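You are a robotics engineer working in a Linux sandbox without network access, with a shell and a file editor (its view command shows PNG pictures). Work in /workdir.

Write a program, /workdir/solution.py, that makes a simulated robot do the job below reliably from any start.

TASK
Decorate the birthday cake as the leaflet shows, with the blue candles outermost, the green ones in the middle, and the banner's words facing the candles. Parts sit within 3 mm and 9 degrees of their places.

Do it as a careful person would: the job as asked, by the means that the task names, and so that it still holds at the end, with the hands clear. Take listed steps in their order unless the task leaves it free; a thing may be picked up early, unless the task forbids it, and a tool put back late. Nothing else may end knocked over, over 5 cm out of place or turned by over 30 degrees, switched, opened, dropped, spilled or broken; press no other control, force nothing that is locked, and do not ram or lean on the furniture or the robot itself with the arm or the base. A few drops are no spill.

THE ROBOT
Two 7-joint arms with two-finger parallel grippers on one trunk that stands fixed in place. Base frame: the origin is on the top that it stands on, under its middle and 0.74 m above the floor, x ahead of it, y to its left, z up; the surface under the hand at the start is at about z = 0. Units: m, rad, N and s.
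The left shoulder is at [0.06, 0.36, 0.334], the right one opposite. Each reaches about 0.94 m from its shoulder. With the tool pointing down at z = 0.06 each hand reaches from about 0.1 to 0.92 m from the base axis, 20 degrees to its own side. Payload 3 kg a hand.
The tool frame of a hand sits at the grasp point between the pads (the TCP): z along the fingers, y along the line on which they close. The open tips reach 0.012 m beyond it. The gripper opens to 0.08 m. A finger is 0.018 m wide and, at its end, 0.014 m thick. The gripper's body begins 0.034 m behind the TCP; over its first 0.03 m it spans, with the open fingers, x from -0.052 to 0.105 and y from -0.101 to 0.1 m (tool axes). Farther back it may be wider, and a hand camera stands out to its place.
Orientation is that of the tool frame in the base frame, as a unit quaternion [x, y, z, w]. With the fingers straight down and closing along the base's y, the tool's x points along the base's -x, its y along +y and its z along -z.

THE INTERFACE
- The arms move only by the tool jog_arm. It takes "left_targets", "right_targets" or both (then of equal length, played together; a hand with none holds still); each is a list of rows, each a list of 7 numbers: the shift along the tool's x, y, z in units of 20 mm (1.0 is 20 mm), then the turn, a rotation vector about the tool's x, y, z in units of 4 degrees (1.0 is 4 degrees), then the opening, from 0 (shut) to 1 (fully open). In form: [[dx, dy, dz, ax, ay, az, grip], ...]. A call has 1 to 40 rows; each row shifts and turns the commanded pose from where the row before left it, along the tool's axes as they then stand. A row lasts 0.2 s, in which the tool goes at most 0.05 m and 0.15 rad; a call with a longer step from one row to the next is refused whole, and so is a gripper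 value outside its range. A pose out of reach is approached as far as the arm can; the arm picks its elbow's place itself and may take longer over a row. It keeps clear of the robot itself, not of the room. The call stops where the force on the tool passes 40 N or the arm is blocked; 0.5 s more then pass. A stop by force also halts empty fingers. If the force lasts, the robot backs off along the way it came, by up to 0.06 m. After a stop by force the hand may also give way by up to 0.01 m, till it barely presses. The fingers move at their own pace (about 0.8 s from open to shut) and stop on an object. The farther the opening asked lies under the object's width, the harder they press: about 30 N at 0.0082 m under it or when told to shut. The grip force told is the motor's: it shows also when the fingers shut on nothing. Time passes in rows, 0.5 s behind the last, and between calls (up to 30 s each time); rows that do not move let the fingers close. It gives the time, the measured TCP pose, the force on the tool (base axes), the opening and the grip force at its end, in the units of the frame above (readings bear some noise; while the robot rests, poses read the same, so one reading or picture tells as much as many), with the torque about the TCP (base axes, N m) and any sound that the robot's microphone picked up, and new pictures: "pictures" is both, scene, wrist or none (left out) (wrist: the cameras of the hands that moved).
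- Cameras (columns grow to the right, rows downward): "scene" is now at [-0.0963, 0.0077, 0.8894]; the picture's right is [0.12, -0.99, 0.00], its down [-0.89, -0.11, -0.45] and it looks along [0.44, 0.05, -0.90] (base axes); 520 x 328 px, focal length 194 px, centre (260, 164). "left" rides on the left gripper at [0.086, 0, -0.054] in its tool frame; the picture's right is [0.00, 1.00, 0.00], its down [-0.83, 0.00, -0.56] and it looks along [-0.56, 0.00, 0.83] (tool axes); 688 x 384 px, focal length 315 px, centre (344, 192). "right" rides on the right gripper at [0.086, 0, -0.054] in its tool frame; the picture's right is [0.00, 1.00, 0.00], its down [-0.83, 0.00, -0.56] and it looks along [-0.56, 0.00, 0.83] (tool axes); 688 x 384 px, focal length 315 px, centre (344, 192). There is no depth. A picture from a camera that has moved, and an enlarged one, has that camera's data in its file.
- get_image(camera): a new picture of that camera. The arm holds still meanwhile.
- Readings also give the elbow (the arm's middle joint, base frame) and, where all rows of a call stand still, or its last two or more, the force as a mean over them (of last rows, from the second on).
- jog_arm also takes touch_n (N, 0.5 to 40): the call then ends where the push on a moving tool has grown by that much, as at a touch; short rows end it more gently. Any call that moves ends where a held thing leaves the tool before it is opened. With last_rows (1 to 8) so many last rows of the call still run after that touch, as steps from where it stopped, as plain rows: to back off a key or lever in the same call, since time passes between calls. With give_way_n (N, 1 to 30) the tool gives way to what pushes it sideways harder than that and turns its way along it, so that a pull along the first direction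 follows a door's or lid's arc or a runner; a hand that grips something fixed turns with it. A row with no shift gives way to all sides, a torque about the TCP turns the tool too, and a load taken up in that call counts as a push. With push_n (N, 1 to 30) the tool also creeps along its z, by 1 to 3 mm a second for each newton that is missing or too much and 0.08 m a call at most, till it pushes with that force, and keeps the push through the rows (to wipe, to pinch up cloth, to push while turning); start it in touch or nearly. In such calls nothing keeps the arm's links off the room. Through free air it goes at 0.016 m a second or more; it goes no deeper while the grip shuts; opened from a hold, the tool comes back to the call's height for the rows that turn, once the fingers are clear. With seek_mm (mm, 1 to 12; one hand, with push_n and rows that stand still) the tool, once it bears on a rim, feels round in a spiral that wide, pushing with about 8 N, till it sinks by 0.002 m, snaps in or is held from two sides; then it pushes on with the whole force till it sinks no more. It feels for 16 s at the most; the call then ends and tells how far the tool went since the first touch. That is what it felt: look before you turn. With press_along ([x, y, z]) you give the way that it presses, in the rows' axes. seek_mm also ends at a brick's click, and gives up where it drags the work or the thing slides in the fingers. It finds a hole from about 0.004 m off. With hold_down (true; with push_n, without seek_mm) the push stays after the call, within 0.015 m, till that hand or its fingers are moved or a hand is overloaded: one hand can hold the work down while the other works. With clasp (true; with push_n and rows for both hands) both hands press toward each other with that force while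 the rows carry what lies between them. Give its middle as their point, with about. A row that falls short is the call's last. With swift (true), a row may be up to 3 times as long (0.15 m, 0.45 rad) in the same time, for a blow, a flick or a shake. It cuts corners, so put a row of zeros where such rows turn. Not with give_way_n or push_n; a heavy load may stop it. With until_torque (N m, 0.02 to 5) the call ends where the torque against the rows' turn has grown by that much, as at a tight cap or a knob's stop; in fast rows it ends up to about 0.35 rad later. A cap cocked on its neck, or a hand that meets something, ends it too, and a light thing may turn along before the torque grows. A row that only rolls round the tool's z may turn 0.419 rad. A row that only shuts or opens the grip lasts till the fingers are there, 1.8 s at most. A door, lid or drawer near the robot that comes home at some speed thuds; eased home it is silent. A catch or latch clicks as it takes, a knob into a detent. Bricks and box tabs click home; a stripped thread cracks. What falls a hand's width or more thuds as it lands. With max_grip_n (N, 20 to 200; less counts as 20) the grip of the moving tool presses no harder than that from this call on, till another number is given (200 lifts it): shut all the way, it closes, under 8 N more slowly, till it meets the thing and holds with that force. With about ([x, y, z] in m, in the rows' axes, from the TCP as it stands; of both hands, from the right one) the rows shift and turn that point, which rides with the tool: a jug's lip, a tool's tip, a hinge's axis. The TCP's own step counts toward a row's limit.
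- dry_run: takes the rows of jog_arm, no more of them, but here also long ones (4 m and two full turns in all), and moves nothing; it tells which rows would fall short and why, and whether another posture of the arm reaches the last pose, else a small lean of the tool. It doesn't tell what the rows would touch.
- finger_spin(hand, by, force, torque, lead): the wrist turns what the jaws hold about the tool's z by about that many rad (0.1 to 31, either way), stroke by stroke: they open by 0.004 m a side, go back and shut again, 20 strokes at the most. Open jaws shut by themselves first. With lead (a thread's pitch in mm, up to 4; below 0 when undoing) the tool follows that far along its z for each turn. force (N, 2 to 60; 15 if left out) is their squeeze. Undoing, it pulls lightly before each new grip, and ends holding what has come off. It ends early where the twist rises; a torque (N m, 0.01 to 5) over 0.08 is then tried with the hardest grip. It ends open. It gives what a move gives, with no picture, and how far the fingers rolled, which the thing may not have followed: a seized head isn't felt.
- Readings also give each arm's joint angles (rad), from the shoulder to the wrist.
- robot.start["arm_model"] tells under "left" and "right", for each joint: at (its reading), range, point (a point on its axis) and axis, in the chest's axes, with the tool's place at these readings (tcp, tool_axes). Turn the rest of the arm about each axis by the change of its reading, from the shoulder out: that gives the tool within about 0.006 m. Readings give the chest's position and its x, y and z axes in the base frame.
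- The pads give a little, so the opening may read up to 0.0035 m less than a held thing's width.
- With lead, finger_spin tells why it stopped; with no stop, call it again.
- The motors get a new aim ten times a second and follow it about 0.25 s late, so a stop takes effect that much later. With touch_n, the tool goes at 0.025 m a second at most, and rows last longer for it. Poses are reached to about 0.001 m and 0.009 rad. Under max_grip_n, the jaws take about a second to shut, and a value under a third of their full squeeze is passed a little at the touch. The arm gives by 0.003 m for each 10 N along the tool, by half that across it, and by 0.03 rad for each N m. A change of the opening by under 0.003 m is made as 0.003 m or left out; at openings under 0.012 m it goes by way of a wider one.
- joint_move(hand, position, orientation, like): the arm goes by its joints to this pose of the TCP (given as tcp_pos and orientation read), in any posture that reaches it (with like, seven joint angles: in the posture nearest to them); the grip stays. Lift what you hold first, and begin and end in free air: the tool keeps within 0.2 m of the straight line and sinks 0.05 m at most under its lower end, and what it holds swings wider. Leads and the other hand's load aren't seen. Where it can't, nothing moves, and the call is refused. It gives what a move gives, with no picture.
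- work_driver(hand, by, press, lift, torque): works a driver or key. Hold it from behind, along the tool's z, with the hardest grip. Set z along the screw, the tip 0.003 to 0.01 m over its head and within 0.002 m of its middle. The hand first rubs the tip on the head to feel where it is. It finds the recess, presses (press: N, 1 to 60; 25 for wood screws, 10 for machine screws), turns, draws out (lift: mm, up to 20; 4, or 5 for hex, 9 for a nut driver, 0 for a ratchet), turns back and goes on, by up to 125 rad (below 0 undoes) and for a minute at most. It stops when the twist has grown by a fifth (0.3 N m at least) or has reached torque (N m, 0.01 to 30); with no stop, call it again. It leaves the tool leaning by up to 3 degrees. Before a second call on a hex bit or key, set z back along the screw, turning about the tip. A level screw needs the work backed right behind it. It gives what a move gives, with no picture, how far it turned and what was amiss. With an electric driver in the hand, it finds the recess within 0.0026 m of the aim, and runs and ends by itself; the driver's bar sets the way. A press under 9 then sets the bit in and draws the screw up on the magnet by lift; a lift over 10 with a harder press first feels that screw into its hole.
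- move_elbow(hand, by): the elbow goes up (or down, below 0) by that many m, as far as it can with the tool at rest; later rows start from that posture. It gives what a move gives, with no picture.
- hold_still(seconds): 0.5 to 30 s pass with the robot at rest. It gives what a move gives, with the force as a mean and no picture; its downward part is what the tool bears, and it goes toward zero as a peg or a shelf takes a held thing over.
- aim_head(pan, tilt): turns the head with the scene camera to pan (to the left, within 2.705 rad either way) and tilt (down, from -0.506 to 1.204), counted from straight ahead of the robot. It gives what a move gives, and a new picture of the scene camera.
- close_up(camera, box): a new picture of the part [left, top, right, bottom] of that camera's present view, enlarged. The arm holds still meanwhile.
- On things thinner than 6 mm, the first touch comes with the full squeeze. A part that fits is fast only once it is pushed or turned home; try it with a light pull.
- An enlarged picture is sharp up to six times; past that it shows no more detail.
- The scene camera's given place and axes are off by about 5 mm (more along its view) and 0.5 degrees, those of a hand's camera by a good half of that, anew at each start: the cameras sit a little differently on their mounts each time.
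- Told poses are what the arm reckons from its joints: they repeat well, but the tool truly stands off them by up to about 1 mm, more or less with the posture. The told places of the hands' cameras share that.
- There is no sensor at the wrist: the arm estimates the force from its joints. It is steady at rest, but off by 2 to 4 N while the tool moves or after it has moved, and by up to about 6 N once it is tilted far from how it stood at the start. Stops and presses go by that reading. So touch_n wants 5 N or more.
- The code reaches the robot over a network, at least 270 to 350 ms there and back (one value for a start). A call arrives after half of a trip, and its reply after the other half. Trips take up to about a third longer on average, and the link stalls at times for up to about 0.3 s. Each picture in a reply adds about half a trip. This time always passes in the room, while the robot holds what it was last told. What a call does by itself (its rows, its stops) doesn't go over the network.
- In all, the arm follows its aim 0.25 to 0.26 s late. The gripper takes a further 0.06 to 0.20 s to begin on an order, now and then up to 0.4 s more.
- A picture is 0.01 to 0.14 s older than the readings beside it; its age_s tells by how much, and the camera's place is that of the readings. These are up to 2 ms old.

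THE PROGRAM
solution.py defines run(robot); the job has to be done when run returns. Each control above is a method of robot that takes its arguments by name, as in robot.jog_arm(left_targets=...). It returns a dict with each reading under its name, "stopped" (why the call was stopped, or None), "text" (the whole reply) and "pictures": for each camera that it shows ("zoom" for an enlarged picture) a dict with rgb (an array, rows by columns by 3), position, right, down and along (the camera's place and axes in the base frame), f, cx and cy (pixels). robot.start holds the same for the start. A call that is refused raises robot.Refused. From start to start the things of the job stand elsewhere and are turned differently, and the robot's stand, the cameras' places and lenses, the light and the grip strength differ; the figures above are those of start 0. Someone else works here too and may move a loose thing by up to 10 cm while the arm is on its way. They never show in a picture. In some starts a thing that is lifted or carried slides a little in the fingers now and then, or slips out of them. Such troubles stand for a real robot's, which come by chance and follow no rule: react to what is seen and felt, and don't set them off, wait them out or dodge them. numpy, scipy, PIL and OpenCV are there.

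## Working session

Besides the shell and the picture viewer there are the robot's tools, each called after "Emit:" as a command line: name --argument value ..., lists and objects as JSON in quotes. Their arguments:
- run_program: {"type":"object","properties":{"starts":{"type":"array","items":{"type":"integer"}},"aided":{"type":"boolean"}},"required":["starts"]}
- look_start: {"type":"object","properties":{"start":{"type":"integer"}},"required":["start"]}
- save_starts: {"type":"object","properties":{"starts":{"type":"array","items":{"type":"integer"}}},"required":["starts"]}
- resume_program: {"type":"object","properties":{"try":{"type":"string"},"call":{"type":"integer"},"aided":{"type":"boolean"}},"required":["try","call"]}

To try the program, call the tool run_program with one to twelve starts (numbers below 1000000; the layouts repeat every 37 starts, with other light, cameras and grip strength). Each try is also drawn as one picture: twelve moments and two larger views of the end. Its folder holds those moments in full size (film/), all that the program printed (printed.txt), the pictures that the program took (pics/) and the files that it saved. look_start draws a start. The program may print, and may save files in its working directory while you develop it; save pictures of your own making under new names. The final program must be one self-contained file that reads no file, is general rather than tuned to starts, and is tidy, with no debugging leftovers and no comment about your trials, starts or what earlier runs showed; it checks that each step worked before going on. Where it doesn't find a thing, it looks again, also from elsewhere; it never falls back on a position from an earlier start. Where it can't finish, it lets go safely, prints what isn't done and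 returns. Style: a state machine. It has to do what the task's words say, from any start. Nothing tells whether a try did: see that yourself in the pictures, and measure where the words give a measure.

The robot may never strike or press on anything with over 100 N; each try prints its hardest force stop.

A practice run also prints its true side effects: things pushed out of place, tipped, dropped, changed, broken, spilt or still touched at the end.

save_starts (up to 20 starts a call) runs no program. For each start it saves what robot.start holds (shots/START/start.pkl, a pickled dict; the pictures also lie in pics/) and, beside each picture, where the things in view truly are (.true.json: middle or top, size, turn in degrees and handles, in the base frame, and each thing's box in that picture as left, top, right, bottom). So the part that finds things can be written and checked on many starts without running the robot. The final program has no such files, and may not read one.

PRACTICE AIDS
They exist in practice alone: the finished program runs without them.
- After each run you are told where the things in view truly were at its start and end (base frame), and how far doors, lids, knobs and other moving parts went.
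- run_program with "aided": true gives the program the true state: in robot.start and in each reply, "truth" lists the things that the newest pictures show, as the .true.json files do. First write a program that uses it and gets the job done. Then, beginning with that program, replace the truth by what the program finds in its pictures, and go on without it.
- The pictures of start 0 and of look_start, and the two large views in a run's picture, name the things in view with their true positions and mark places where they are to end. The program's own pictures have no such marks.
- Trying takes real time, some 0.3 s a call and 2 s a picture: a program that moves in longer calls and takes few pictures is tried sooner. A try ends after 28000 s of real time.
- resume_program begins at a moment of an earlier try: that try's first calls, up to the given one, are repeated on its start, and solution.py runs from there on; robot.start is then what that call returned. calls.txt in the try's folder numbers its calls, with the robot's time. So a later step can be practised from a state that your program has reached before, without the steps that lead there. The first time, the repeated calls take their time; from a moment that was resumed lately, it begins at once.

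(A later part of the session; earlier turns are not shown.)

```bash
cd /workdir; cat src/h_plan.py src/i_crew.py
```

```text
# ---------------------------------------------------------------- choosing holds

STANDOFF = 0.05  # behind a hold, along the tool
RISE = 0.05  # of the entry over the standoff
LIFT = 0.08
PASS_COST = 3.0


@dataclass
class Reach:
    """A way for a hand to come to a part or its seat, with the postures at entry, standoff, hold and lift."""
    hand: str
    hold: Hold
    tool: Pose
    q: np.ndarray
    cost: float


def stations_of(tool):
    standoff = tool.shifted(-STANDOFF * tool.z)
    return [standoff.shifted(RISE * UP), standoff, tool, tool.shifted(LIFT * UP)]


def reaches(space, hand, kind, pose, holds, costs, near, most):
    """The best reach for each of the holds on a part at the pose, the cheapest first."""
    found = []
    for opening in {hold.opening for hold in holds}:
        which, spin = grid([i for i, hold in enumerate(holds) if hold.opening == opening], np.arange(kind.turns))
        tools = pose @ kind.spins[spin] @ join([hold.tool for hold in holds])[which]
        found += [Reach(hand, holds[which[p.index]], tools[p.index], p.q, p.cost) for p in postures(
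            space, hand, stations_of(tools), opening, np.asarray(costs)[which], near, which, most=most)]
    return sorted(found, key=lambda reach: reach.cost)


def seating_cost(hold):
    """Upright holds are better, and so are those from which the hand's camera sees past the part to its tip."""
    lean, sight = angle_between(hold.tool.z, -UP), angle_between(hold.tool.at(*CAMERA_MOUNT.p), UP)
    return hold.cost + 0.3 * lean ** 2 + np.clip((32 * DEG - sight) / (10 * DEG), 0, 1)


def can_pass(kind, first, second):
    """A rough test whether two hands find room on the part with these holds."""
    others = kind.spins @ second.tool
    apart = norm(others.at(0, 0, PAD_MIDDLE) - first.tool.at(0, 0, PAD_MIDDLE)) > 0.02
    return (apart & (angle_between(others.z, first.tool.z) > 85 * DEG)).any()


def onward_costs(space, kind, seat_pose):
    """For each hand and hold, what it costs to seat the part from there, with up to two passes."""
    holds = kind.holds
    costs = {hand: np.full(len(holds), np.inf) for hand in HANDS}
    for hand in HANDS:
        for reach in reaches(space, hand, kind, seat_pose, holds, list(map(seating_cost, holds)), None, len(holds)):
            costs[hand][holds.index(reach.hold)] = reach.cost
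    passes = np.array([[PASS_COST + a.cost if can_pass(kind, a, b) else np.inf for b in holds] for a in holds])
    for _ in range(2):
        costs = {hand: np.minimum(costs[hand], (passes + costs[OTHER[hand]]).min(1)) for hand in HANDS}
    return costs


def pass_stations(tool):
    return [tool.shifted(-back * tool.z) for back in (0.075, 0.03, 0)]


def pass_plans(space, giver, held, part, onward, rng, count=5000):
    """Yields ways to pass the part on: the giver's reach and the taker's, the best first."""
    taker, kind = OTHER[giver], part.kind
    which, spin = grid(np.nonzero(np.isfinite(onward))[0], np.arange(kind.turns))
    if not len(which):
        return
    takes = held.tool.inverse() @ kind.spins[spin] @ join([hold.tool for hold in kind.holds])[which]
    gaps = np.zeros(len(which))
    for opening in {hold.opening for hold in kind.holds}:
        alike = np.array([kind.holds[i].opening == opening for i in which])
        if alike.any():
            gaps[alike] = hand_gaps(takes[alike], opening, held.opening)
    pair_costs = np.where(gaps > 1.5 * MM, onward[which] + 1.5 * np.maximum(1 - gaps / 0.005, 0), np.inf)
    pair_costs += np.maximum(angle_between(takes.z, -UP) - 60 * DEG, 0)
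    if np.isinf(pair_costs.min()):
        return
    chances = np.exp(pair_costs.min() - pair_costs)
    pair = rng.choice(len(which), count, p=chances / chances.sum())
    across = unit(-SIDE[giver] * EY + 0.35 * rng.normal(size=(count, 3)))
    axes = turn(across, rng.uniform(-np.pi, np.pi, count)) @ swing(unit(UP - takes.z[pair]), across)
    gives = Pose(rng.uniform((0.25, -0.2, 0.18), (0.55, 0.2, 0.4), (count, 3)), axes)
    tools = gives @ takes[pair]
    sights = [unit(gives.p - pose.at(*CAMERA_MOUNT.p)) for pose in (gives, tools)]
    costs = pair_costs[pair] + least_strain(taker, tools) + 3 * gives.p[:, 2] + dot(*sights) ** 2
    costs[space.distance(gives.p) < 0.06] = np.inf
    backs = gives.shifted(-STANDOFF * gives.z)
    for give in postures(space, giver, [gives, backs], held.opening, costs, least=0.02, most=25):
        hold, tool = kind.holds[which[pair[give.index]]], tools[[give.index]]
        stations = pass_stations(tool)
        if sweep_clearance(space, stations, hold.opening)[0] < 0.02:
            continue
        shared = space.with_arm(giver, give.q[0], held.opening)
        for take in postures(shared, taker, stations, hold.opening):
            yield (Reach(giver, held, gives[give.index], give.q, give.cost),
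                   Reach(taker, hold, tool[0], take.q, onward[which[pair[give.index]]]))


def hand_gaps(tools, opening, other_opening):
    """Between a hand that comes to the tool poses and another hand at the origin."""
    gaps = np.zeros(len(tools.p))
    facing = tools.z[:, 2] < 0.1
    tools = tools[facing]
    gaps[facing] = np.min([np.minimum(hand_distance(at.to_world(hand_points(opening)), other_opening).min(-1),
                                      hand_distance(at.to_local(hand_points(other_opening)), opening).min(-1))
                           for at in (tools, tools.shifted(-0.015 * tools.z))], axis=0)
    return gaps


# ---------------------------------------------------------------- the two arms at the table

GRIP_FORCE = 20
TOUCH_FORCE = 5


@dataclass
class Load:
    """A part in a hand."""
    hand: str
    part: Part
    hold: Hold


class Crew(Body):
    """Moves the arms among the things on the table, and takes pictures with what is known to stand in the way."""

    def __init__(self, robot, table, rng):
        super().__init__(robot)
        self.table, self.rng = table, rng
        self.load = None

    def holds_part(self, hand):
        return self.load is not None and self.load.hand == hand

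    def carried(self):
        """The held part, at its present pose."""
        self.load.part.pose = self.tool[self.load.hand] @ self.load.hold.tool.inverse()
        return self.load.part

    def note_grasp(self, pose):
        """Takes a measured pose of the held part as its place in the fingers."""
        self.load.hold = Hold(pose.inverse() @ self.tool[self.load.hand], self.load.hold.width, 0.0)
        self.carried()

    def load_balls(self, hand):
        if not self.holds_part(hand):
            return NO_BALLS
        return moved_balls(self.load.hold.tool.inverse(), self.load.part.shape.balls)

    def fixed_space(self, without=()):
        return self.table.space([*without, self.load.part] if self.load else without)

    def space_beside(self, hand, stations=None, space=None):
        """The free space with this hand's arm in it, where it is or at the stations."""
        space = space or self.fixed_space()
        for q in [self.q[hand]] if stations is None else stations:
            space = space.with_arm(hand, q, self.opening[hand], self.load_balls(hand))
        return space

    def try_travel(self, hand, goal):
        space = self.space_beside(OTHER[hand])
        route = find_route(space, hand, self.q[hand], goal, self.opening[hand], self.load_balls(hand), self.rng)
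        for q in route or ():
            self.joint_move(hand, q)
        return route is not None

    def travel(self, hand, stations):
        """Goes to the first of the postures; the other arm first makes way for all of them."""
        other = OTHER[hand]
        bare = Space(-9 * np.ones(3), 9 * np.ones(3))
        gap = self.space_beside(other, space=bare).clearance(hand, stations, self.opening[hand], self.load_balls(hand))
        if gap.min() > 0.03 and self.try_travel(hand, stations[0]):
            return
        for _ in range(2):
            self.make_way(other, [self.q[hand], *stations])
            if self.try_travel(hand, stations[0]):
                return
        raise Trouble(f"the {hand} arm finds no way")

    def make_way(self, hand, stations=None):
        """Takes the arm up and out to its own side, clear of the other arm at the stations."""
        count, side = 300, SIDE[hand]
        spots = self.rng.uniform((0.15, 0.2, 0.4), (0.55, 0.7, 0.65), (count, 3))
        tools = Pose(spots * (1, side, 1), rotation(self.rng.normal(size=(count, 3)) * (0.3, 0.3, 0.8)) @ TOOL_DOWN)
        space = self.space_beside(OTHER[hand], stations)
        cost = 4 * norm(spots - (0.4, 0.55, 0.5))
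        for posture in postures(space, hand, [tools], self.opening[hand], cost, self.q[hand], least=0.035, most=4):
            if self.try_travel(hand, posture.q[0]):
                return True
        return False

    def steer(self, hand, *targets, **options):
        """Like jog, but allows for how far the tool stands off its commanded pose."""
        offset = self.tool[hand].inverse() @ self.aim[hand]
        return self.jog(hand, *(target @ offset for target in targets), **options)

    def arm_screens(self, hand, q):
        return [Thing(hand_shape(round(self.opening[hand], 3)), tool_pose(hand, q)),
                Balls(with_radius(arm_balls(hand, q), ARM_BALLS[:, 4]))]

    def shoot(self, hand, points=None, margin=0.008):
        """A picture, or a close-up of the points."""
        view = self.picture(hand) if points is None else self.close_up(hand, points, margin)
        if self.load:
            self.carried()
        fingers = Thing(hand_shape(round(self.opening[hand], 3), 6), self.tool[hand])
        view.in_way = [fingers, *self.arm_screens(OTHER[hand], self.q[OTHER[hand]])]
        view.screens = self.table.screens()
        view.doubt = 0.3 * MM + 0.004 * (view.pose.p[2] if points is None else norm(np.mean(points, 0) - view.pose.p))
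        return view

    def eyes_round(self, target, distances, elevations, count=900):
        """Random places for a camera round the target."""
        rise, distance = self.rng.uniform(*elevations, count)[:, None] * DEG, self.rng.uniform(*distances, count)
        directions = np.cos(rise) * heading(self.rng.uniform(-np.pi, np.pi, count)) + np.sin(rise) * UP
        return target + distance[:, None] * directions

    def lookouts(self, hand, space, points, eyes, screens, cost=0.0, most=4):
        """Postures from which the hand's camera has the points in sight."""
        hidden = np.mean([~in_sight(screens, eyes, point, 1.5 * MM) for point in points], axis=0)
        cost = np.where(hidden < 0.5, cost + 6 * hidden, np.inf)
        tools = view_poses(points.mean(0), eyes, self.rng)
        return postures(space, hand, [tools], self.opening[hand], cost, self.q[hand], least=0.025, most=most)

    def look_at(self, points, eyes, cost=0.0, without=()):
        """Brings whichever free hand does it best to one of the eyes, and returns that hand."""
        space, screens = self.fixed_space(), self.table.screens(without)
        found = [(posture, hand) for hand in HANDS if not self.holds_part(hand)
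                 for posture in self.lookouts(hand, space, points, eyes, screens, cost, 2)]
        for posture, hand in sorted(found, key=lambda pair: pair[0].cost):
            try:
                self.travel(hand, posture.q)
            except Trouble as trouble:
                print(trouble)
                continue
            if not in_sight(self.arm_screens(OTHER[hand], self.q[OTHER[hand]]), points, self.camera(hand).p, 0.02).all():
                self.make_way(OTHER[hand])
            return hand
        raise Trouble("no camera gets a view")
```

```bash
cd /workdir; cat src/j_job.py
```

```text
# ---------------------------------------------------------------- the state machine

OVERHEAD = np.array([[0, 1, 0], [1, 0, 0], [0, 0, -1.0]])  # a camera that looks straight down
GOOD_FIT = 0.5
HOVER = 5 * MM
MOST_FAILURES = 7


class Job:
    """Each state does one step, checks it, and returns the next state."""

    def __init__(self, robot):
        self.rng = np.random.default_rng(0)
        self.table = Table(self.rng)
        self.crew = Crew(robot, self.table, self.rng)
        self.seat = self.part = self.reach = self.onward = self.marks = self.drop = None
        self.offsets = {}  # of the cameras, as found on the marks of the present seat
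        self.calibrated = set()
        self.surveys = 0
        self.unseen = None  # places on the table that are still to be searched

    def work(self):
        state = self.prepare
        while state:
            try:
                state = state()
            except Trouble as trouble:
                print(trouble)
                state = self.recover

    # ------------------------------------------------------------ looking round

    def prepare(self):
        for hand in HANDS:
            self.crew.jog(hand, self.crew.aim[hand].shifted(max(0.44 - self.crew.aim[hand].p[2], 0) * UP))
        return self.survey

    def overhead_view(self, hand, y):
        crew, count = self.crew, 200
        spots = (0.33, y, 0.57) + self.rng.normal(size=(count, 3)) * 0.012 * self.surveys
        spin = self.rng.normal(size=(count, 3)) * DEG * (2, 3, 3) - 4 * DEG * EY
        tools = Pose(spots, rotation(spin) @ OVERHEAD) @ CAMERA_MOUNT.inverse()
        found = postures(crew.fixed_space(), hand, [tools], crew.opening[hand], 0.0, crew.q[hand], least=0.02, most=1)
        if not found:
            raise Trouble("no view from above")
        crew.travel(hand, found[0].q)
        if hand not in self.calibrated and calibrate_camera(crew, hand, self.rng):
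            self.calibrated.add(hand)
        view = crew.shoot(hand)
        view.cast = crew.cast[hand] = np.median(view.chroma, axis=(0, 1))
        return view

    def survey(self):
        """Finds the cake, the stands, the leaflets and the loose parts."""
        table, crew = self.table, self.crew
        self.surveys += 1
        views = [self.overhead_view("right", -0.4), self.overhead_view("left", 0.0)]
        centre = table.find_cake(views)
        if centre is None:
            raise Trouble("the cake is not to be seen")
        hand = "left" if centre[1] > -0.2 else "right"
        top = crew.shoot(hand, centre + CAKE_TOP * UP + 0.09 * heading(circle(12)))
        top.screens, top.doubt = [], 0.5 * MM
        if not table.fit_cake(centre, [top]):
            raise Trouble("the holes in the cake are not to be made out")
        views.append(self.overhead_view("left", 0.36))
        for view in views:
            view.screens = []
        table.find_boards(views)
        table.find_leaflets(views)
        if not (table.stand and table.leaflets):
            raise Trouble("the candle stand or the leaflet is not to be seen")
        table.find_clutter(views)
        candles = [part.middle for part in table.parts if part.kind is CANDLE and not part.colour]
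        if candles:
            table.read_candle_colours(crew.shoot("right", candles, 0.03))
        table.parts = [part for part in table.parts if part.base or crew.load and part is crew.load.part]
        self.unseen = None
        self.gather("left", views[-1])
        return self.carry if crew.load else self.choose

    def gather(self, hand, view):
        """Takes a closer look at whatever might be a missing part, and notes those that are."""
        table = self.table
        middle = min(table.boards + [table.cake], key=lambda thing: thing.shape is not BOARD_SHAPE).pose.p
        for sort in table.missing():
            kind, colour = sort
            for spot in sorted(table.stray_spots(view, colour), key=lambda spot: norm(spot - middle))[:12]:
                if sort not in table.missing():
                    break
                close = self.crew.shoot(hand, [spot], 0.012 + 1.2 * kind.shape.radius)
                fit = table.fit_loose(kind, spot, [close])[0]
                part = Part(kind.shape, fit.pose, kind, colour, views=[close])
                if fit.quality > GOOD_FIT and all(norm(part.middle - known.middle) > 0.009 for known in table.parts):
                    table.parts.append(part)
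        if self.unseen is None:
            self.unseen = places((0.08, 0.72), (table.right_wall, 0.85), 0.015) + 0.008 * UP
            self.unseen[:, 2] += table.ground(self.unseen)
            self.unseen = self.unseen[table.space(table.parts).distance(self.unseen) > 0.004]
        view.screens = table.screens(table.parts)
        self.unseen = self.unseen[~view.shows(self.unseen, 0.003)]

    def search(self):
        """Looks for missing parts at places that no view has shown yet."""
        table, crew = self.table, self.crew
        middle = min(table.boards + [table.cake], key=lambda thing: thing.shape is not BOARD_SHAPE).pose.p
        weights = np.exp(-(norm(self.unseen - middle) / 0.25) ** 2)
        if weights.sum() < 1:
            raise Trouble("a part is not to be found")
        near = norm(self.unseen[:, None] - self.unseen) < 0.07
        group = near[np.argmax(near @ weights)]
        points, self.unseen = self.unseen[group][::group.sum() // 10 + 1], self.unseen[~group]
        hand = crew.look_at(points, crew.eyes_round(points.mean(0), (0.3, 0.5), (50, 90)), without=table.parts)
        self.gather(hand, crew.shoot(hand))
        return self.choose

    # ------------------------------------------------------------ fetching a part

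    def choose(self):
        """Takes the next seat in the leaflet's order."""
        table = self.table
        open_seats = [seat for seat in table.seats if not seat.part and seat.failures < MOST_FAILURES
                      and all(under.part for under in seat.on)]
        if not open_seats:
            return self.finish
        self.seat = open_seats[0]
        spare = table.spare_parts(self.seat.kind, self.seat.colour)
        if not spare or (table.missing() and self.searches_left()):
            return self.search
        self.part = min(spare, key=lambda part: part.failures)
        pose = table.seat_pose(self.seat, table.marks(self.seat)).shifted(self.seat.kind.drop * UP)
        self.onward = onward_costs(self.crew.fixed_space([self.part]), self.seat.kind, pose)
        return self.plan

    def searches_left(self):
        self.searches = getattr(self, "searches", 0) + 1
        return self.searches <= 4

    def plan(self):
        """Chooses the hand and the hold with which the part is taken."""
        part, crew = self.part, self.crew
        space, holds = crew.fixed_space([part]), part.kind.holds
        found = [reach for hand in HANDS for reach in reaches(
            space, hand, part.kind, part.pose, holds, self.onward[hand] + [hold.cost for hold in holds], crew.q[hand], 1)]
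        if not found:
            part.failures += 1
            raise Trouble(f"no hand gets at the {part.kind.name}")
        self.reach = min(found, key=lambda reach: reach.cost)
        return self.approach

    def approach(self):
        """Comes to the part in two steps, measuring it anew before each."""
        part, reach, crew, table = self.part, self.reach, self.crew, self.table
        hand, relative = reach.hand, part.pose.inverse() @ reach.tool
        crew.travel(hand, reach.q)
        crew.jog(hand, opening=reach.hold.opening)
        wide = crew.shoot(hand)
        for thing in (table.cake, table.stand, *table.boards):
            if norm(thing.pose.p - part.pose.p) < 0.19 and thing.shape is not RACK_SHAPE:
                if table.has_moved(thing, wide):
                    return self.start_over
                if thing is not table.cake:
                    table.refit_board(thing, [wide])
        views = []
        for station in (1, 2):
            views.append(crew.shoot(hand, part.corners))
            if not self.measure_part(views):
                table.parts.remove(part)
                raise Trouble(f"the {part.kind.name} is no longer there")
            tool = part.pose @ relative
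            distance, angle = tool.gap_to(reach.tool)
            gap = sweep_clearance(crew.fixed_space([part]), stations_of(join([tool])), reach.hold.opening)[0]
            if distance > 0.012 or angle > 15 * DEG or gap < -0.5 * MM:
                part.views += views[-1:]
                return self.plan
            if station == 1:
                crew.steer(hand, stations_of(tool)[1])
        self.grip(hand, tool, reach.hold)
        crew.load = Load(hand, part, Hold(part.pose.inverse() @ crew.tool[hand], reach.hold.width, 0.0))
        axis = part.pose.z if part.base else UP
        part.base, part.views = None, []
        crew.steer(hand, crew.tool[hand].shifted(0.025 * axis), crew.tool[hand].shifted(LIFT * UP), speed=0.06)
        return self.carry

    def measure_part(self, views):
        part, kind = self.part, self.part.kind
        views = [view.without(part) for view in views]
        if part.base:
            freedom = part_freedom(kind, part.pose, 2 * MM, 0.5 * MM, 1.5 * DEG, 25 * DEG if kind is STAR else None, part.pose.p)
        else:
            part.pose = self.table.grounded(part.shape, part.pose, (part.views + views)[-2])
            freedom = part_freedom(kind, part.pose, 2.5 * MM, 0.5 * MM, 5 * DEG)
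        earlier = [view.without(part) for view in part.views[-2:]]
        fit = fit_pose(part.shape, part.pose, freedom, views + earlier, self.rng, 2000)
        if fit.support[0] < 0.7 and not part.base:
            spot = part.pose.at(*part.shape.centroid)
            fit = max([fit, *self.table.fit_loose(kind, spot, views + earlier)], key=lambda fit: fit.evidence)
        part.pose = fit.pose
        return fit.support[len(views) - 1] > 0.4

    def grip(self, hand, tool, hold):
        """Goes in to the tool pose and shuts the fingers; backs out again if that fails."""
        crew, start = self.crew, self.crew.tool[hand]
        crew.steer(hand, tool, speed=0.025, touch_n=TOUCH_FORCE)
        if norm(crew.tool[hand].p - tool.p) < 3 * MM:
            crew.jog(hand, opening=0, max_grip_n=GRIP_FORCE)
            if hold.width - 5 * MM < crew.opening[hand] < hold.width + 3.5 * MM:
                return
        found = crew.opening[hand]
        crew.jog(hand, opening=max(hold.opening, found + 0.006))
        crew.steer(hand, start, speed=0.08)
        raise Trouble(f"the {hand} hand did not get hold of the {self.part.kind.name} ({found / MM:.1f} mm)")

    def measure_held(self, views):
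        """Finds how the part sits in the fingers."""
        crew, part = self.crew, self.crew.carried()
        tool, views = crew.tool[crew.load.hand], [view.without(part) for view in views]
        wobble = (5 if part.kind is ROSE else 2) * DEG
        for slide in (1, 4):
            freedom = Freedom(tool.at(0, 0, PAD_MIDDLE), 1.5 * MM * tool.R.T * [[slide], [0.7], [slide]],
                              [wobble * tool.x, 4 * DEG * slide * tool.y, wobble * tool.z])
            fit = fit_pose(part.shape, part.pose, freedom, views, self.rng, 1200 * slide)
            if fit.quality > (0.65 if slide == 1 else 0.4):
                crew.note_grasp(fit.pose)
                return
        if crew.opening[crew.load.hand] < max(crew.load.hold.width - 5 * MM, MM):
            self.table.parts.remove(part)
            crew.load, self.unseen = None, None
            raise Trouble(f"the {part.kind.name} has slipped out of the fingers")
        raise Trouble(f"the {part.kind.name} is not to be made out in the fingers")

    def carry(self):
        """Decides whether this hand seats the part or passes it on."""
        crew, table = self.crew, self.table
        hand = crew.load.hand
        self.measure_held([crew.shoot(hand, crew.carried().corners)])
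        hold, pose = crew.load.hold, table.seat_pose(self.seat, table.marks(self.seat))
        kind = self.part.kind
        for self.drop in kind.drop + kind.sink * np.array([0, 0.1, 0.2]):
            found = reaches(crew.fixed_space(), hand, kind, pose.shifted(self.drop * UP), [hold], [seating_cost(hold)],
                            crew.q[hand], 1)
            if found and found[0].cost < self.onward[OTHER[hand]].min() + PASS_COST + 1.5:
                self.reach = found[0]
                return self.align
        return self.hand_over

    def hand_over(self):
        crew, part = self.crew, self.part
        giver, taker = crew.load.hand, OTHER[crew.load.hand]
        for give, take in pass_plans(crew.fixed_space(), giver, crew.load.hold, part, self.onward[taker], self.rng):
            crew.jog(taker, opening=take.hold.opening)
            crew.travel(giver, give.q)
            if crew.try_travel(taker, take.q[0]):
                break
        else:
            raise Trouble(f"the {part.kind.name} cannot be passed on")
        relative = (give.tool @ give.hold.tool.inverse()).inverse() @ take.tool
        for station in (1, 2):
            views = [crew.shoot(hand, crew.carried().corners) for hand in (taker, giver)]
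            views[0].doubt, views[1].doubt = 0.3 * MM, 1.2 * MM
            self.measure_held(views)
            tool = part.pose @ relative
            if station == 1:
                crew.steer(taker, pass_stations(tool)[1], speed=0.1)
        self.grip(taker, tool, take.hold)
        crew.jog(giver, opening=give.hold.opening)
        crew.load = Load(taker, part, Hold(part.pose.inverse() @ crew.tool[taker], take.hold.width, 0.0))
        crew.steer(giver, crew.tool[giver].shifted(-STANDOFF * crew.tool[giver].z), speed=0.08)
        return self.carry

    # ------------------------------------------------------------ seating it

    def post_observer(self):
        """Brings the free hand's camera to where it sees the seat from another side than the working hand's."""
        crew, reach, part = self.crew, self.reach, self.part
        hand, mouths = OTHER[reach.hand], mouths_of(self.marks)
        hover = reach.tool.shifted((part.kind.sink + HOVER - self.drop) * UP)
        points = np.concatenate([mouths + rise * UP for rise in (-0.005 if self.seat.on else 0.001, 0.006, 0.015)])
        screens = self.table.screens([part, *self.marks]) + crew.arm_screens(reach.hand, reach.q[2])[1:]
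        screens.append(Thing(hand_shape(round(crew.opening[reach.hand], 3)), hover))
        eyes = crew.eyes_round(mouths.mean(0), (0.15, 0.42), (10, 35) if self.seat.on else (20, 45), 1500)
        sights = mouths.mean(0) - eyes
        cost = 5 * dot(unit(sights), unit(mouths.mean(0) - hover.at(*CAMERA_MOUNT.p))) ** 2 + 4 * norm(sights)
        space = crew.space_beside(reach.hand, reach.q[[0, 2]])
        for posture in crew.lookouts(hand, space, points, eyes, screens, cost, 6):
            if crew.try_travel(hand, posture.q[0]):
                return
        raise Trouble(f"the {hand} camera gets no view of the seat")

    def seat_views(self, points):
        views = [self.crew.shoot(hand, points) for hand in HANDS]
        for hand, view in zip(HANDS, views):
            if hand in self.offsets:
                view.pose, view.doubt = view.pose.shifted(self.offsets[hand]), 0.3 * MM
        return views

    def register(self, views, known):
        """Finds the seat's marks, and shifts each view so that it shows them where they are taken to be."""
        for mark in self.marks:
            shift, tilt = (0.3 * MM, 0.4 * DEG) if known else (2.5 * MM, 1.5 * DEG)
            turns = [tilt * mark.pose.x, tilt * mark.pose.y] if self.seat.on else []
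            freedom = Freedom(mouths_of([mark])[0], [shift * EX, shift * EY, 0.4 * shift * UP], turns)
            fit = fit_pose(mark.shape, mark.pose, freedom, [view.without(mark) for view in views], self.rng, 2500)
            if fit.quality < GOOD_FIT:
                return False
            mark.pose = fit.pose
            for hand, view, pixels, support in zip(HANDS, views, fit.shifts, fit.support):
                if support > GOOD_FIT:
                    offset = -view.pose.R[:, :2] @ pixels / view.scale_at(mark.middle)
                    view.pose, view.doubt = view.pose.shifted(offset), 0.08 * MM
                    self.offsets[hand] = self.offsets.get(hand, 0) + offset
        return True

    def tool_for(self, height):
        """The tool pose at which the held part stands so high above its seat, lined up with it."""
        part, seat = self.crew.carried(), self.table.seat_pose(self.seat, self.marks)
        if part.kind.is_round:
            axes = swing(part.pose.z, seat.z) @ part.pose.R
        else:
            turned = seat @ part.kind.spins
            axes = turned.R[turned.gap_to(part.pose)[1].argmin()]
        return Pose(seat.p + height * seat.z, axes) @ self.crew.load.hold.tool

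    def align(self):
        """Lines the part up just above its seat, till both cameras agree that it is."""
        crew, table, part, hand = self.crew, self.table, self.part, self.reach.hand
        self.marks, self.offsets = table.marks(self.seat), {}
        crew.travel(hand, self.reach.q)
        self.post_observer()
        if table.has_moved(table.cake, crew.shoot(OTHER[hand])):
            return self.start_over
        for attempt in range(5):
            lower_end = part.shape.corners[part.shape.corners[:, 2] < 0.07]
            mouths = mouths_of(self.marks)
            views = self.seat_views(np.concatenate([crew.carried().pose.to_world(lower_end), mouths,
                                                    mouths - (0.02 if self.seat.on else 0) * UP]))
            if not self.register(views, attempt > 0):
                crew.steer(hand, stations_of(self.reach.tool)[0])
                raise Trouble(f"the seat of {self.seat} is not to be made out")
            self.measure_held(views)
            tool = self.tool_for(part.kind.sink + HOVER)
            tip = (tool @ crew.load.hold.tool.inverse()).p - part.pose.p
            if norm(tip[:2]) < MM and abs(tip[2]) < 2 * MM and tool.gap_to(crew.tool[hand])[1] < 1.5 * DEG:
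                return self.insert
            crew.steer(hand, *([tool.shifted(0.015 * UP)] if attempt == 0 else []), tool, speed=0.08)
        crew.steer(hand, stations_of(self.reach.tool)[0])
        raise Trouble(f"the {part.kind.name} does not come to rest over its seat")

    def insert(self):
        """Lowers the part gently, and lets go just short of the end."""
        crew, kind, hand = self.crew, self.part.kind, self.reach.hand
        for _ in range(3):
            tool = self.tool_for(kind.sink + 2 * MM)
            if norm((tool.p - crew.tool[hand].p)[:2]) > 0.25 * MM:
                crew.steer(hand, tool, speed=0.02)
        tools = [self.tool_for(height) for height in (kind.sink + 0.02, kind.sink - 4 * MM, self.drop)]
        stopped = crew.steer(hand, tools[1], speed=0.005, touch_n=TOUCH_FORCE)
        stopped = stopped or crew.steer(hand, tools[2], speed=0.012, touch_n=TOUCH_FORCE)
        if stopped and crew.tool[hand].p[2] - tools[2].p[2] > 0.45 * (kind.sink - self.drop):
            crew.steer(hand, tools[0], speed=0.04)
            raise Trouble(f"the {kind.name} does not go in")
        part, opening = crew.carried(), crew.load.hold.opening
        crew.jog(hand, opening=opening)
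        crew.load = None
        part.pose, part.base = part.pose.shifted((tools[2].p[2] - self.drop - crew.tool[hand].p[2]) * UP), self.table.cake
        crew.steer(hand, stations_of(crew.tool[hand])[1], speed=0.08)
        return self.check

    def check(self):
        """Makes sure that the part stands in its seat."""
        part, seat = self.part, self.table.seat_pose(self.seat, self.marks)
        views = [view.without(part) for view in self.seat_views(part.corners[part.corners[:, 2] > CAKE_TOP])]
        mouth = mouths_of(self.marks).mean(0)
        freedom = part_freedom(part.kind, part.pose, 0.7 * MM, 3 * MM, 2.5 * DEG, 5 * DEG, mouth)
        fit = fit_pose(part.shape, part.pose, freedom, views, self.rng, 2500)
        if fit.quality < 0.4:
            self.table.parts.remove(part)
            raise Trouble(f"{self.seat} is not in its place")
        part.pose = fit.pose
        if (fit.pose.p - seat.p) @ seat.z > 2.2 * MM or angle_between(fit.pose.z, UP) > 7 * DEG:
            raise Trouble(f"{self.seat} has not gone home")
        self.seat.part = part
        print(f"{self.seat} is in place")
        return self.choose

    # ------------------------------------------------------------ trouble, and the end

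    def start_over(self):
        print("something has been moved")
        return self.survey

    def recover(self):
        if not self.seat:
            return self.survey if self.surveys < 4 else self.finish
        self.seat.failures += 1
        if self.crew.load:
            return self.carry if self.seat.failures < MOST_FAILURES else self.finish
        return self.choose if self.unseen is not None else self.survey

    def finish(self):
        for hand in HANDS:
            self.crew.make_way(hand)
        for seat in self.table.seats:
            if not seat.part:
                print(f"not done: {seat}")


def run(robot):
    Job(robot).work()
```

```bash
cd /workdir; cat dev/hooks.py dev/mk.sh dev/fm.py dev/ed.py dev/st.py; ls dev; cat runs/012_start4/log.txt | cut -c1-200 | tail -75
```

```text
# ======================= DEV HOOKS
import pickle,time,os,sys,traceback,io
np.set_printoptions(suppress=True,linewidth=170,precision=1)
LOG=open('log.txt','w',buffering=1); _print=print; T0=time.time()
def print(*a): LOG.write(' '.join(map(str,a))+'\n')
class Spy:
    def __init__(s,robot): s.r=robot; s.start=robot.start; s.Refused=robot.Refused; s.truth=robot.start.get('truth',[]); s.calls=DEV.get('call',0); s.time=0; s.pics=0
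    def __getattr__(s,name):
        f=getattr(s.r,name)
        def call(**k):
            try: r=f(**k)
            except s.Refused as e:
                print('    REFUSED',name,e,np.round(k.get('like',[]),3).tolist(),'from',{h:q.round(3).tolist() for h,q in JOB[0].crew.q.items()}); raise
            s.calls+=1; s.truth=r.get('truth',s.truth); s.time=r.get('time',s.time); s.pics+=len(r.get('pictures') or {})
            if name=='jog_arm':
                h='left' if 'left_targets' in k else 'right'; rows=np.array(k[h+'_targets'])
                print(f"    [{s.calls}] jog {h} n={len(rows)} d={rows[:,:3].sum(0)*20} g={rows[-1,6]*80:.1f} open={r[h+'_opening']*1e3:.1f} F={np.array(r[h+'_contact_force'])}",r['stopped'] or '')
            elif name=='joint_move':
                h=k['hand']; print(f"    [{s.calls}] move {h} {np.array(k['position'])*1e3} dq={np.abs(np.array(r[h+'_joint angles'])-k['like']).max():.2f} open={r[h+'_opening']*1e3:.1f}",r['stopped'] or '')
            snd=[l for l in r.get('text','').split('\n') if 'sound' in l.lower() or 'heard' in l.lower()]
            if snd and 'none' not in snd[0].lower(): print('    SOUND',snd)
            return r
        return call
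JOB=[0]; NFIT=[0]; QUIET=[0]
def _overlay(shape,fit,views,tag):
    ims=[]
    for v,sh in zip(views,fit.shifts):
        im=np.clip(v.rgb[:,:,::-1]*(130/max(v.rgb.mean(),60)),0,255).astype(np.uint8).copy()
        o=shape.outline(fit.pose,v)
        for u,w in v.project(fit.pose.to_world(o.points))+sh: cv2.circle(im,(int(u*8),int(w*8)),9,(0,255,0),-1,cv2.LINE_AA,3)
        ims.append(cv2.resize(im,(688,384)))
    NFIT[0]+=1; os.makedirs('fits',exist_ok=True)
    im=np.hstack(ims[:3]); cv2.putText(im,f'{NFIT[0]} {tag} {np.round(fit.support,2).tolist()}',(4,18),0,.6,(0,255,255),2)
    cv2.imwrite(f'fits/{NFIT[0]:03d}.jpg',im,[1,70])
    return NFIT[0]
def _name(shape): return next((k.name for k in (ROSE,HOLDER,POST,CANDLE,STAR,BANNER) if k.shape is shape),'board' if shape in (STAND_SHAPE,BOARD_SHAPE) else 'pads' if shape is OPEN_PADS else 'hole')
def _report(shape,pose,fit,views,tag):
    n=_overlay(shape,fit,views,tag)
    d=(fit.pose.at(*shape.middle)-pose.at(*shape.middle))/MM
    print(f"  fit#{n} {tag} {_name(shape)} q={fit.quality:.2f} sup={np.round(fit.support,2).tolist()} seen={np.round(fit.seen).astype(int).tolist()} strain={fit.strain:.1f} d={d} rot={fit.pose.gap_to(pose)[1]/DEG:.1f} at={fit.pose.at(*shape.middle)/MM} tilt={angle_between(fit.pose.z,UP)/DEG:.1f}")
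_fit=fit_pose
def fit_pose(shape,pose,freedom,views,rng,count=1200):
    fit=_fit(shape,pose,freedom,views,rng,count)
    if not QUIET[0]: _report(shape,pose,fit,views,sys._getframe(1).f_code.co_name)
    return fit
_best=best_fits
def best_fits(shape,*a,**k):
    QUIET[0]+=1; fits=_best(shape,*a,**k); QUIET[0]-=1
    _report(shape,fits[0].pose,fits[0],a[1],sys._getframe(1).f_code.co_name)
    print('      alt',[(round(f.evidence),round(angle_between(f.pose.z,UP)/DEG)) for f in fits[:8]])
    return fits
class _P(pickle.Pickler):
    def persistent_id(s,o): return s.names.get(id(o))
def _consts(): return {k:v for k,v in globals().items() if isinstance(v,(Kind,Shape)) and k.isupper()}
def _save(job,path):
    with open(path,'wb') as f:
        p=_P(f); p.names={id(v):k for k,v in _consts().items()}; p.names[id(job.crew.robot)]='robot'
        p.names.update({id(v):'class '+k for k,v in globals().items() if isinstance(v,type) and v.__module__==__name__})
        p.dump(job)
def _load(path,robot):
    u=type('U',(pickle.Unpickler,),dict(persistent_load=lambda s,k: robot if k=='robot' else globals()[k.split()[-1]]))(open(path,'rb'))
    return u.load()
View.__getstate__=lambda s:{k:v for k,v in s.__dict__.items() if k not in('tensor','edge_distance','logs','colour_numbers')}
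def run(robot):
    robot=Spy(robot); troubles=[]
    if DEV.get('state'):
        job=_load(DEV['state'],robot); job.crew.read(robot.start); state=getattr(job,DEV.get('enter','choose'))
    else: job=Job(robot); state=job.prepare
    JOB[0]=job
    if 'setup' in DEV: DEV['setup'](job)
    try:
        while state:
            name=state.__name__; t=time.process_time()
            if name in DEV.get('save',('choose',)):
                os.makedirs('states',exist_ok=True); _save(job,f'states/{robot.calls:04d}_{name}.pkl')
            print(f"== {name} call={robot.calls} t={robot.time:.0f} real={time.time()-T0:.0f} cpu={time.process_time():.0f} pics={robot.pics} seat={job.seat}")
            if name=='approach' or name=='align':
                r=job.reach; print(f"  reach {r.hand} w={r.hold.width/MM:.0f} lean={angle_between(r.hold.tool.z,-UP)/DEG:.0f} cost={r.cost:.1f} at={r.tool.p/MM} z={r.tool.z.round(2).tolist()}")
            try: state=state()
            except Trouble as trouble:
                print('!! TROUBLE',trouble); troubles.append(f'{robot.calls}:{trouble}'); state=job.recover
                if len(troubles)>=DEV.get('troubles',99): break
            if name=='check' and job.seat.part:
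                c=job.seat.part.middle; near=[t for t in robot.truth if norm(np.array(t['centre'])-c)<.02]
                print('  truth',[(t['name'],(np.array(t['centre'])/MM).round().tolist(),t['tilt'],t['yaw']) for t in near],'mine',c/MM)
            if sum(s.part is not None for s in job.table.seats)>=DEV.get('parts',99): break
    except Exception:
        print(traceback.format_exc()); _print(traceback.format_exc()[-700:])
    _print('done',sum(s.part is not None for s in job.table.seats),f't={robot.time:.0f} real={time.time()-T0:.0f} cpu={time.process_time():.0f}',troubles)
#!/bin/bash
# usage: mk.sh 'dict(parts=2)'
cd /workdir; { cat src/*.py; echo; echo "DEV=${1:-dict()}"; cat dev/hooks.py; } > solution.py; python -m py_compile solution.py
import sys,cv2,numpy as np
# fm.py run n n n ...  -> v/a.png ; packs the fit overlays into rows of tiles
run=sys.argv[1]; tiles=[]; sc=0.66; cols=3
for n in sys.argv[2:]:
    if n[0]=='s': sc=float(n[1:]); cols=int(1400/688/sc+.3); continue
    im=cv2.imread(f'/workdir/runs/{run}/fits/{int(n):03d}.jpg')
    tiles+=[cv2.resize(im[:,i:i+688],None,fx=sc,fy=sc,interpolation=cv2.INTER_AREA) for i in range(0,im.shape[1],688)]
while len(tiles)%cols: tiles.append(tiles[0]*0)
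cv2.imwrite('/workdir/v/a.png',np.vstack([np.hstack(tiles[i:i+cols]) for i in range(0,len(tiles),cols)]))
def sub(p,*pairs):
    p='/workdir/src/'+p if '/' not in p else '/workdir/'+p; s=open(p).read()
    for a,b in zip(pairs[::2],pairs[1::2]):
        assert a in s,(p,a); s=s.replace(a,b)
    open(p,'w').write(s)
def between(p,a,b,new):
    p='/workdir/src/'+p if '/' not in p else '/workdir/'+p; s=open(p).read()
    i=s.index(a); j=s.index(b,i) if b else len(s); open(p,'w').write(s[:i]+new+s[j:])
exec(open('/workdir/dev/lib.py').read())
View.__getstate__=lambda s:s.__dict__
def load(path):
    u=type('U',(pickle.Unpickler,),dict(persistent_load=lambda s,k: None if k=='robot' else globals()[k.split()[-1]]))(open(path,'rb'))
    return u.load()
_all.py
ba.py
ba13.pkl
ba2.pkl
ba8.pkl
ed.py
fk0.py
fm.py
hooks.py
kin.py
lib.py
meas.py
mk.sh
mont.py
p1.py
p2.py
p3.py
p4.py
p5.py
p6.py
pk.py
probe2.py
probe3.py
probe_lib.py
rec.py
st.py
t_dim.py
t_fit.py
t_jog.py
t_pad.py
t_pad2.py
t_pad3.py
t_rose.py
t_s0.py
t_s1.py
t_s2.py
t_s3.py
  reach right w=6 lean=45 cost=0.3 at=[ 357.5 -475.2  142.3] z=[-0.11, 0.7, -0.71]
    [169] move right [ 362.9 -510.2  227.7] dq=0.01 open=16.3 
    [170] jog right n=1 d=[0. 0. 0.] g=16.0 open=16.3 F=[-0.2  0.7 -1.9] 
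  fit#57 refit_board board q=0.00 sup=[0.0] seen=[0] strain=0.0 d=[0. 0. 0.] rot=0.0 at=[ 281.3 -540.6   12. ] tilt=0.0
  fit#58 measure_part post q=0.71 sup=[0.71] seen=[176] strain=1.5 d=[-2.   3.1 -0. ] rot=2.1 at=[ 355.1 -469.8   81. ] tilt=2.1
    [173] jog right n=2 d=[30.1  3.8 38.8] g=16.0 open=16.3 F=[0.  0.3 0.3] 
  fit#59 measure_part post q=0.75 sup=[0.73, 0.76] seen=[177, 269] strain=1.0 d=[-0.   1.1 -0.2] rot=0.7 at=[ 355.1 -468.7   80.8] tilt=2.7
    [175] jog right n=11 d=[-2.  -0.3 52.2] g=16.0 open=16.3 F=[-0.4  0.  -1.5] 
    [176] jog right n=1 d=[0. 0. 0.] g=0.0 open=5.6 F=[-0.8  1.  -1.1] 
    [177] jog right n=8 d=[-54.2  -1.6 -58.8] g=0.0 open=5.6 F=[ 0.6  1.2 -1.1] 
== carry call=177 t=330 real=626 cpu=106 pics=81 seat=the yellow post at (-60, 48) mm
  fit#60 measure_held post q=0.72 sup=[0.72] seen=[213] strain=1.0 d=[ 0.4 -2.1  1.3] rot=1.4 at=[ 355.3 -470.9  162.1] tilt=4.5
== align call=178 t=330 real=628 cpu=107 pics=82 seat=the yellow post at (-60, 48) mm
  reach right w=6 lean=47 cost=0.3 at=[ 202.1 -211.   184.4] z=[-0.63, -0.38, -0.68]
    [179] move left [556.4  63.9 291.3] dq=0.01 open=37.7 
    [180] move left [403.4 582.7 473.9] dq=0.02 open=37.7 
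    [181] move right [ 326.2 -259.8  272.4] dq=0.02 open=5.6 
    [182] move right [ 233.5 -192.3  268.6] dq=0.01 open=5.6 
    [183] move left [453.2 523.1 460.6] dq=0.01 open=37.7 
    [184] move left [457.1 144.6 328.8] dq=0.02 open=37.7 
    [185] move left [217.2  11.8 174.8] dq=0.01 open=37.7 
    [186] move left [145.3 -62.8 232. ] dq=0.00 open=37.7 
  fit#61 register hole q=0.71 sup=[0.71, 0.0] seen=[9, 0] strain=0.1 d=[-0.3 -0.  -0. ] rot=0.0 at=[ 200.4 -211.9   86. ] tilt=0.0
  fit#62 measure_held post q=0.91 sup=[0.82, 0.98] seen=[36, 47] strain=2.0 d=[ 0.9  0.3 -1.6] rot=1.1 at=[ 232.3 -192.8  206.5] tilt=1.5
    [190] jog right n=4 d=[ 2.3  0.2 56.1] g=0.0 open=5.6 F=[1.3 0.7 1.7] 
  fit#63 register hole q=0.74 sup=[0.74, 0.0] seen=[9, 0] strain=0.6 d=[ 0.   0.1 -0. ] rot=0.0 at=[ 200.4 -211.8   86. ] tilt=0.0
  fit#64 measure_held post q=0.94 sup=[0.91, 0.99] seen=[74, 46] strain=1.7 d=[ 1.3  0.8 -0. ] rot=0.0 at=[ 201.7 -211.1  166.2] tilt=0.9
== insert call=192 t=358 real=690 cpu=113 pics=87 seat=the yellow post at (-60, 48) mm
    [193] jog right n=1 d=[ 0.5 -0.2  3.9] g=0.0 open=5.6 F=[0.7 1.6 2.6] 
    [194] jog right n=1 d=[-0.5 -0.1  1.1] g=0.0 open=5.6 F=[1.2 1.2 2.4] 
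    [195] jog right n=1 d=[-0.1  0.2 -1. ] g=0.0 open=5.6 F=[1.2 0.7 1.6] 
    [196] jog right n=7 d=[ 4.1 -0.8  4.4] g=0.0 open=5.6 F=[1.2 0.2 1.5] 
    [197] jog right n=14 d=[23.4  0.2 23.9] g=0.0 open=5.6 F=[0.9 0.4 2.6] 
    [198] jog right n=1 d=[0. 0. 0.] g=16.0 open=16.3 F=[2.1 0.9 2.1] 
    [199] jog right n=4 d=[ -0.1  -0.  -50. ] g=16.0 open=16.3 F=[0.1 0.3 2.1] 
== check call=199 t=371 real=712 cpu=113 pics=87 seat=the yellow post at (-60, 48) mm
  fit#65 check post q=0.79 sup=[0.81, 0.77] seen=[143, 126] strain=1.8 d=[0.9 0.3 1.4] rot=0.8 at=[ 201.5 -211.4  122.4] tilt=1.7
the yellow post at (-60, 48) mm is in place
  truth [('striped banner post', [201.0, -212.0, 122.0], 2, 16.0)] mine [ 201.5 -211.4  122.4]
== choose call=201 t=371 real=715 cpu=114 pics=89 seat=the yellow post at (-60, 48) mm
== plan call=201 t=371 real=722 cpu=120 pics=89 seat=the yellow post at (60, 48) mm
== approach call=201 t=371 real=722 cpu=121 pics=89 seat=the yellow post at (60, 48) mm
  reach right w=6 lean=22 cost=0.2 at=[ 341.9 -623.5  143. ] z=[-0.35, 0.14, -0.93]
    [202] move right [ 359.4 -630.3  239.4] dq=0.02 open=16.3 
    [203] jog right n=1 d=[0. 0. 0.] g=16.0 open=16.3 F=[0.8 1.1 1.2] 
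  fit#66 refit_board board q=0.90 sup=[0.9] seen=[551] strain=0.9 d=[-2.2 -0.5 -0.2] rot=0.0 at=[ 279.2 -541.1   11.8] tilt=0.0
  fit#67 measure_part post q=0.74 sup=[0.74] seen=[205] strain=1.2 d=[-1.5  1.2  0. ] rot=0.2 at=[ 337.1 -622.4   81. ] tilt=0.2
    [206] jog right n=2 d=[15.7  0.5 47.4] g=16.0 open=16.3 F=[0.4 1.1 1.6] 
  fit#68 measure_part post q=0.74 sup=[0.73, 0.74] seen=[206, 236] strain=1.0 d=[-1.2  0.3 -0.1] rot=0.0 at=[ 335.9 -622.1   80.9] tilt=0.2
    [208] jog right n=11 d=[-1.3 -0.1 51.1] g=16.0 open=16.3 F=[1.1 0.9 1.2] 
    [209] jog right n=1 d=[0. 0. 0.] g=0.0 open=5.6 F=[1.2 0.9 1.2] 
    [210] jog right n=8 d=[-30.   -0.1 -74.2] g=0.0 open=5.6 F=[ 1.2  1.8 -1.7] 
== carry call=210 t=394 real=756 cpu=122 pics=92 seat=the yellow post at (60, 48) mm
  fit#69 measure_held post q=0.73 sup=[0.73] seen=[223] strain=0.8 d=[ 1.9 -0.4  0.7] rot=2.1 at=[ 337.5 -622.4  161.6] tilt=2.0
== align call=211 t=394 real=757 cpu=123 pics=93 seat=the yellow post at (60, 48) mm
  reach right w=6 lean=24 cost=0.2 at=[ 322.2 -210.9  185.7] z=[-0.39, -0.1, -0.91]
    [212] move right [ 341.9 -205.7  281.4] dq=0.03 open=5.6 
    [213] move left [ 214.  -116.7  224.6] dq=0.04 open=37.7 
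  fit#70 register hole q=0.83 sup=[0.72, 0.92] seen=[18, 21] strain=1.0 d=[-0.1 -1.6  0.3] rot=0.0 at=[ 320.6 -212.8   86.3] tilt=0.0
  fit#71 measure_held post q=0.85 sup=[0.73, 0.96] seen=[25, 25] strain=0.9 d=[ 0.4  0.4 -1.2] rot=0.0 at=[ 341.3 -205.5  218.8] tilt=0.4
    [217] jog right n=4 d=[ 2.   1.8 56.5] g=0.0 open=5.6 F=[1.9 0.3 1.5] 
  fit#72 register hole q=0.96 sup=[0.95, 0.97] seen=[18, 13] strain=0.6 d=[ 0.1  0.  -0. ] rot=0.0 at=[ 320.7 -212.8   86.3] tilt=0.0
  fit#73 measure_held post q=0.95 sup=[0.96, 0.93] seen=[48, 31] strain=0.6 d=[0.3 0.3 0.2] rot=0.0 at=[ 321.  -212.5  165.7] tilt=0.3
== insert call=219 t=407 real=787 cpu=125 pics=98 seat=the yellow post at (60, 48) mm
    [220] jog right n=1 d=[0.8 0.4 2.2] g=0.0 open=5.6 F=[1.1 0.5 2.1] 
    [221] jog right n=1 d=[ 0.4 -0.3  0.3] g=0.0 open=5.6 F=[0.5 0.1 2.1] 
    [222] jog right n=1 d=[0.  0.5 0.6] g=0.0 open=5.6 F=[0.7 0.4 2.1] 
    [223] jog right n=6 d=[ 2.7 -0.2  4.8] g=0.0 open=5.6 F=[1.4 1.  1.8] 
    [224] jog right n=14 d=[13.4 -0.  30.3] g=0.0 open=5.6 F=[1.4 1.5 1.9] 
    [225] jog right n=1 d=[0. 0. 0.] g=16.0 open=16.6 F=[1.4 1.5 1.9] 
    [226] jog right n=4 d=[  0.1  -0.  -50. ] g=16.0 open=16.6 F=[0.1 0.8 1. ] 
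== check call=226 t=420 real=811 cpu=125 pics=98 seat=the yellow post at (60, 48) mm
  fit#74 check post q=0.73 sup=[0.72, 0.74] seen=[135, 139] strain=1.2 d=[-0.7  0.   1.4] rot=0.0 at=[ 320.3 -212.9  122.8] tilt=0.5
the yellow post at (60, 48) mm is in place
  truth [('striped banner post', [320.0, -213.0, 122.0], 0, -60.0)] mine [ 320.3 -212.9  122.8]
```

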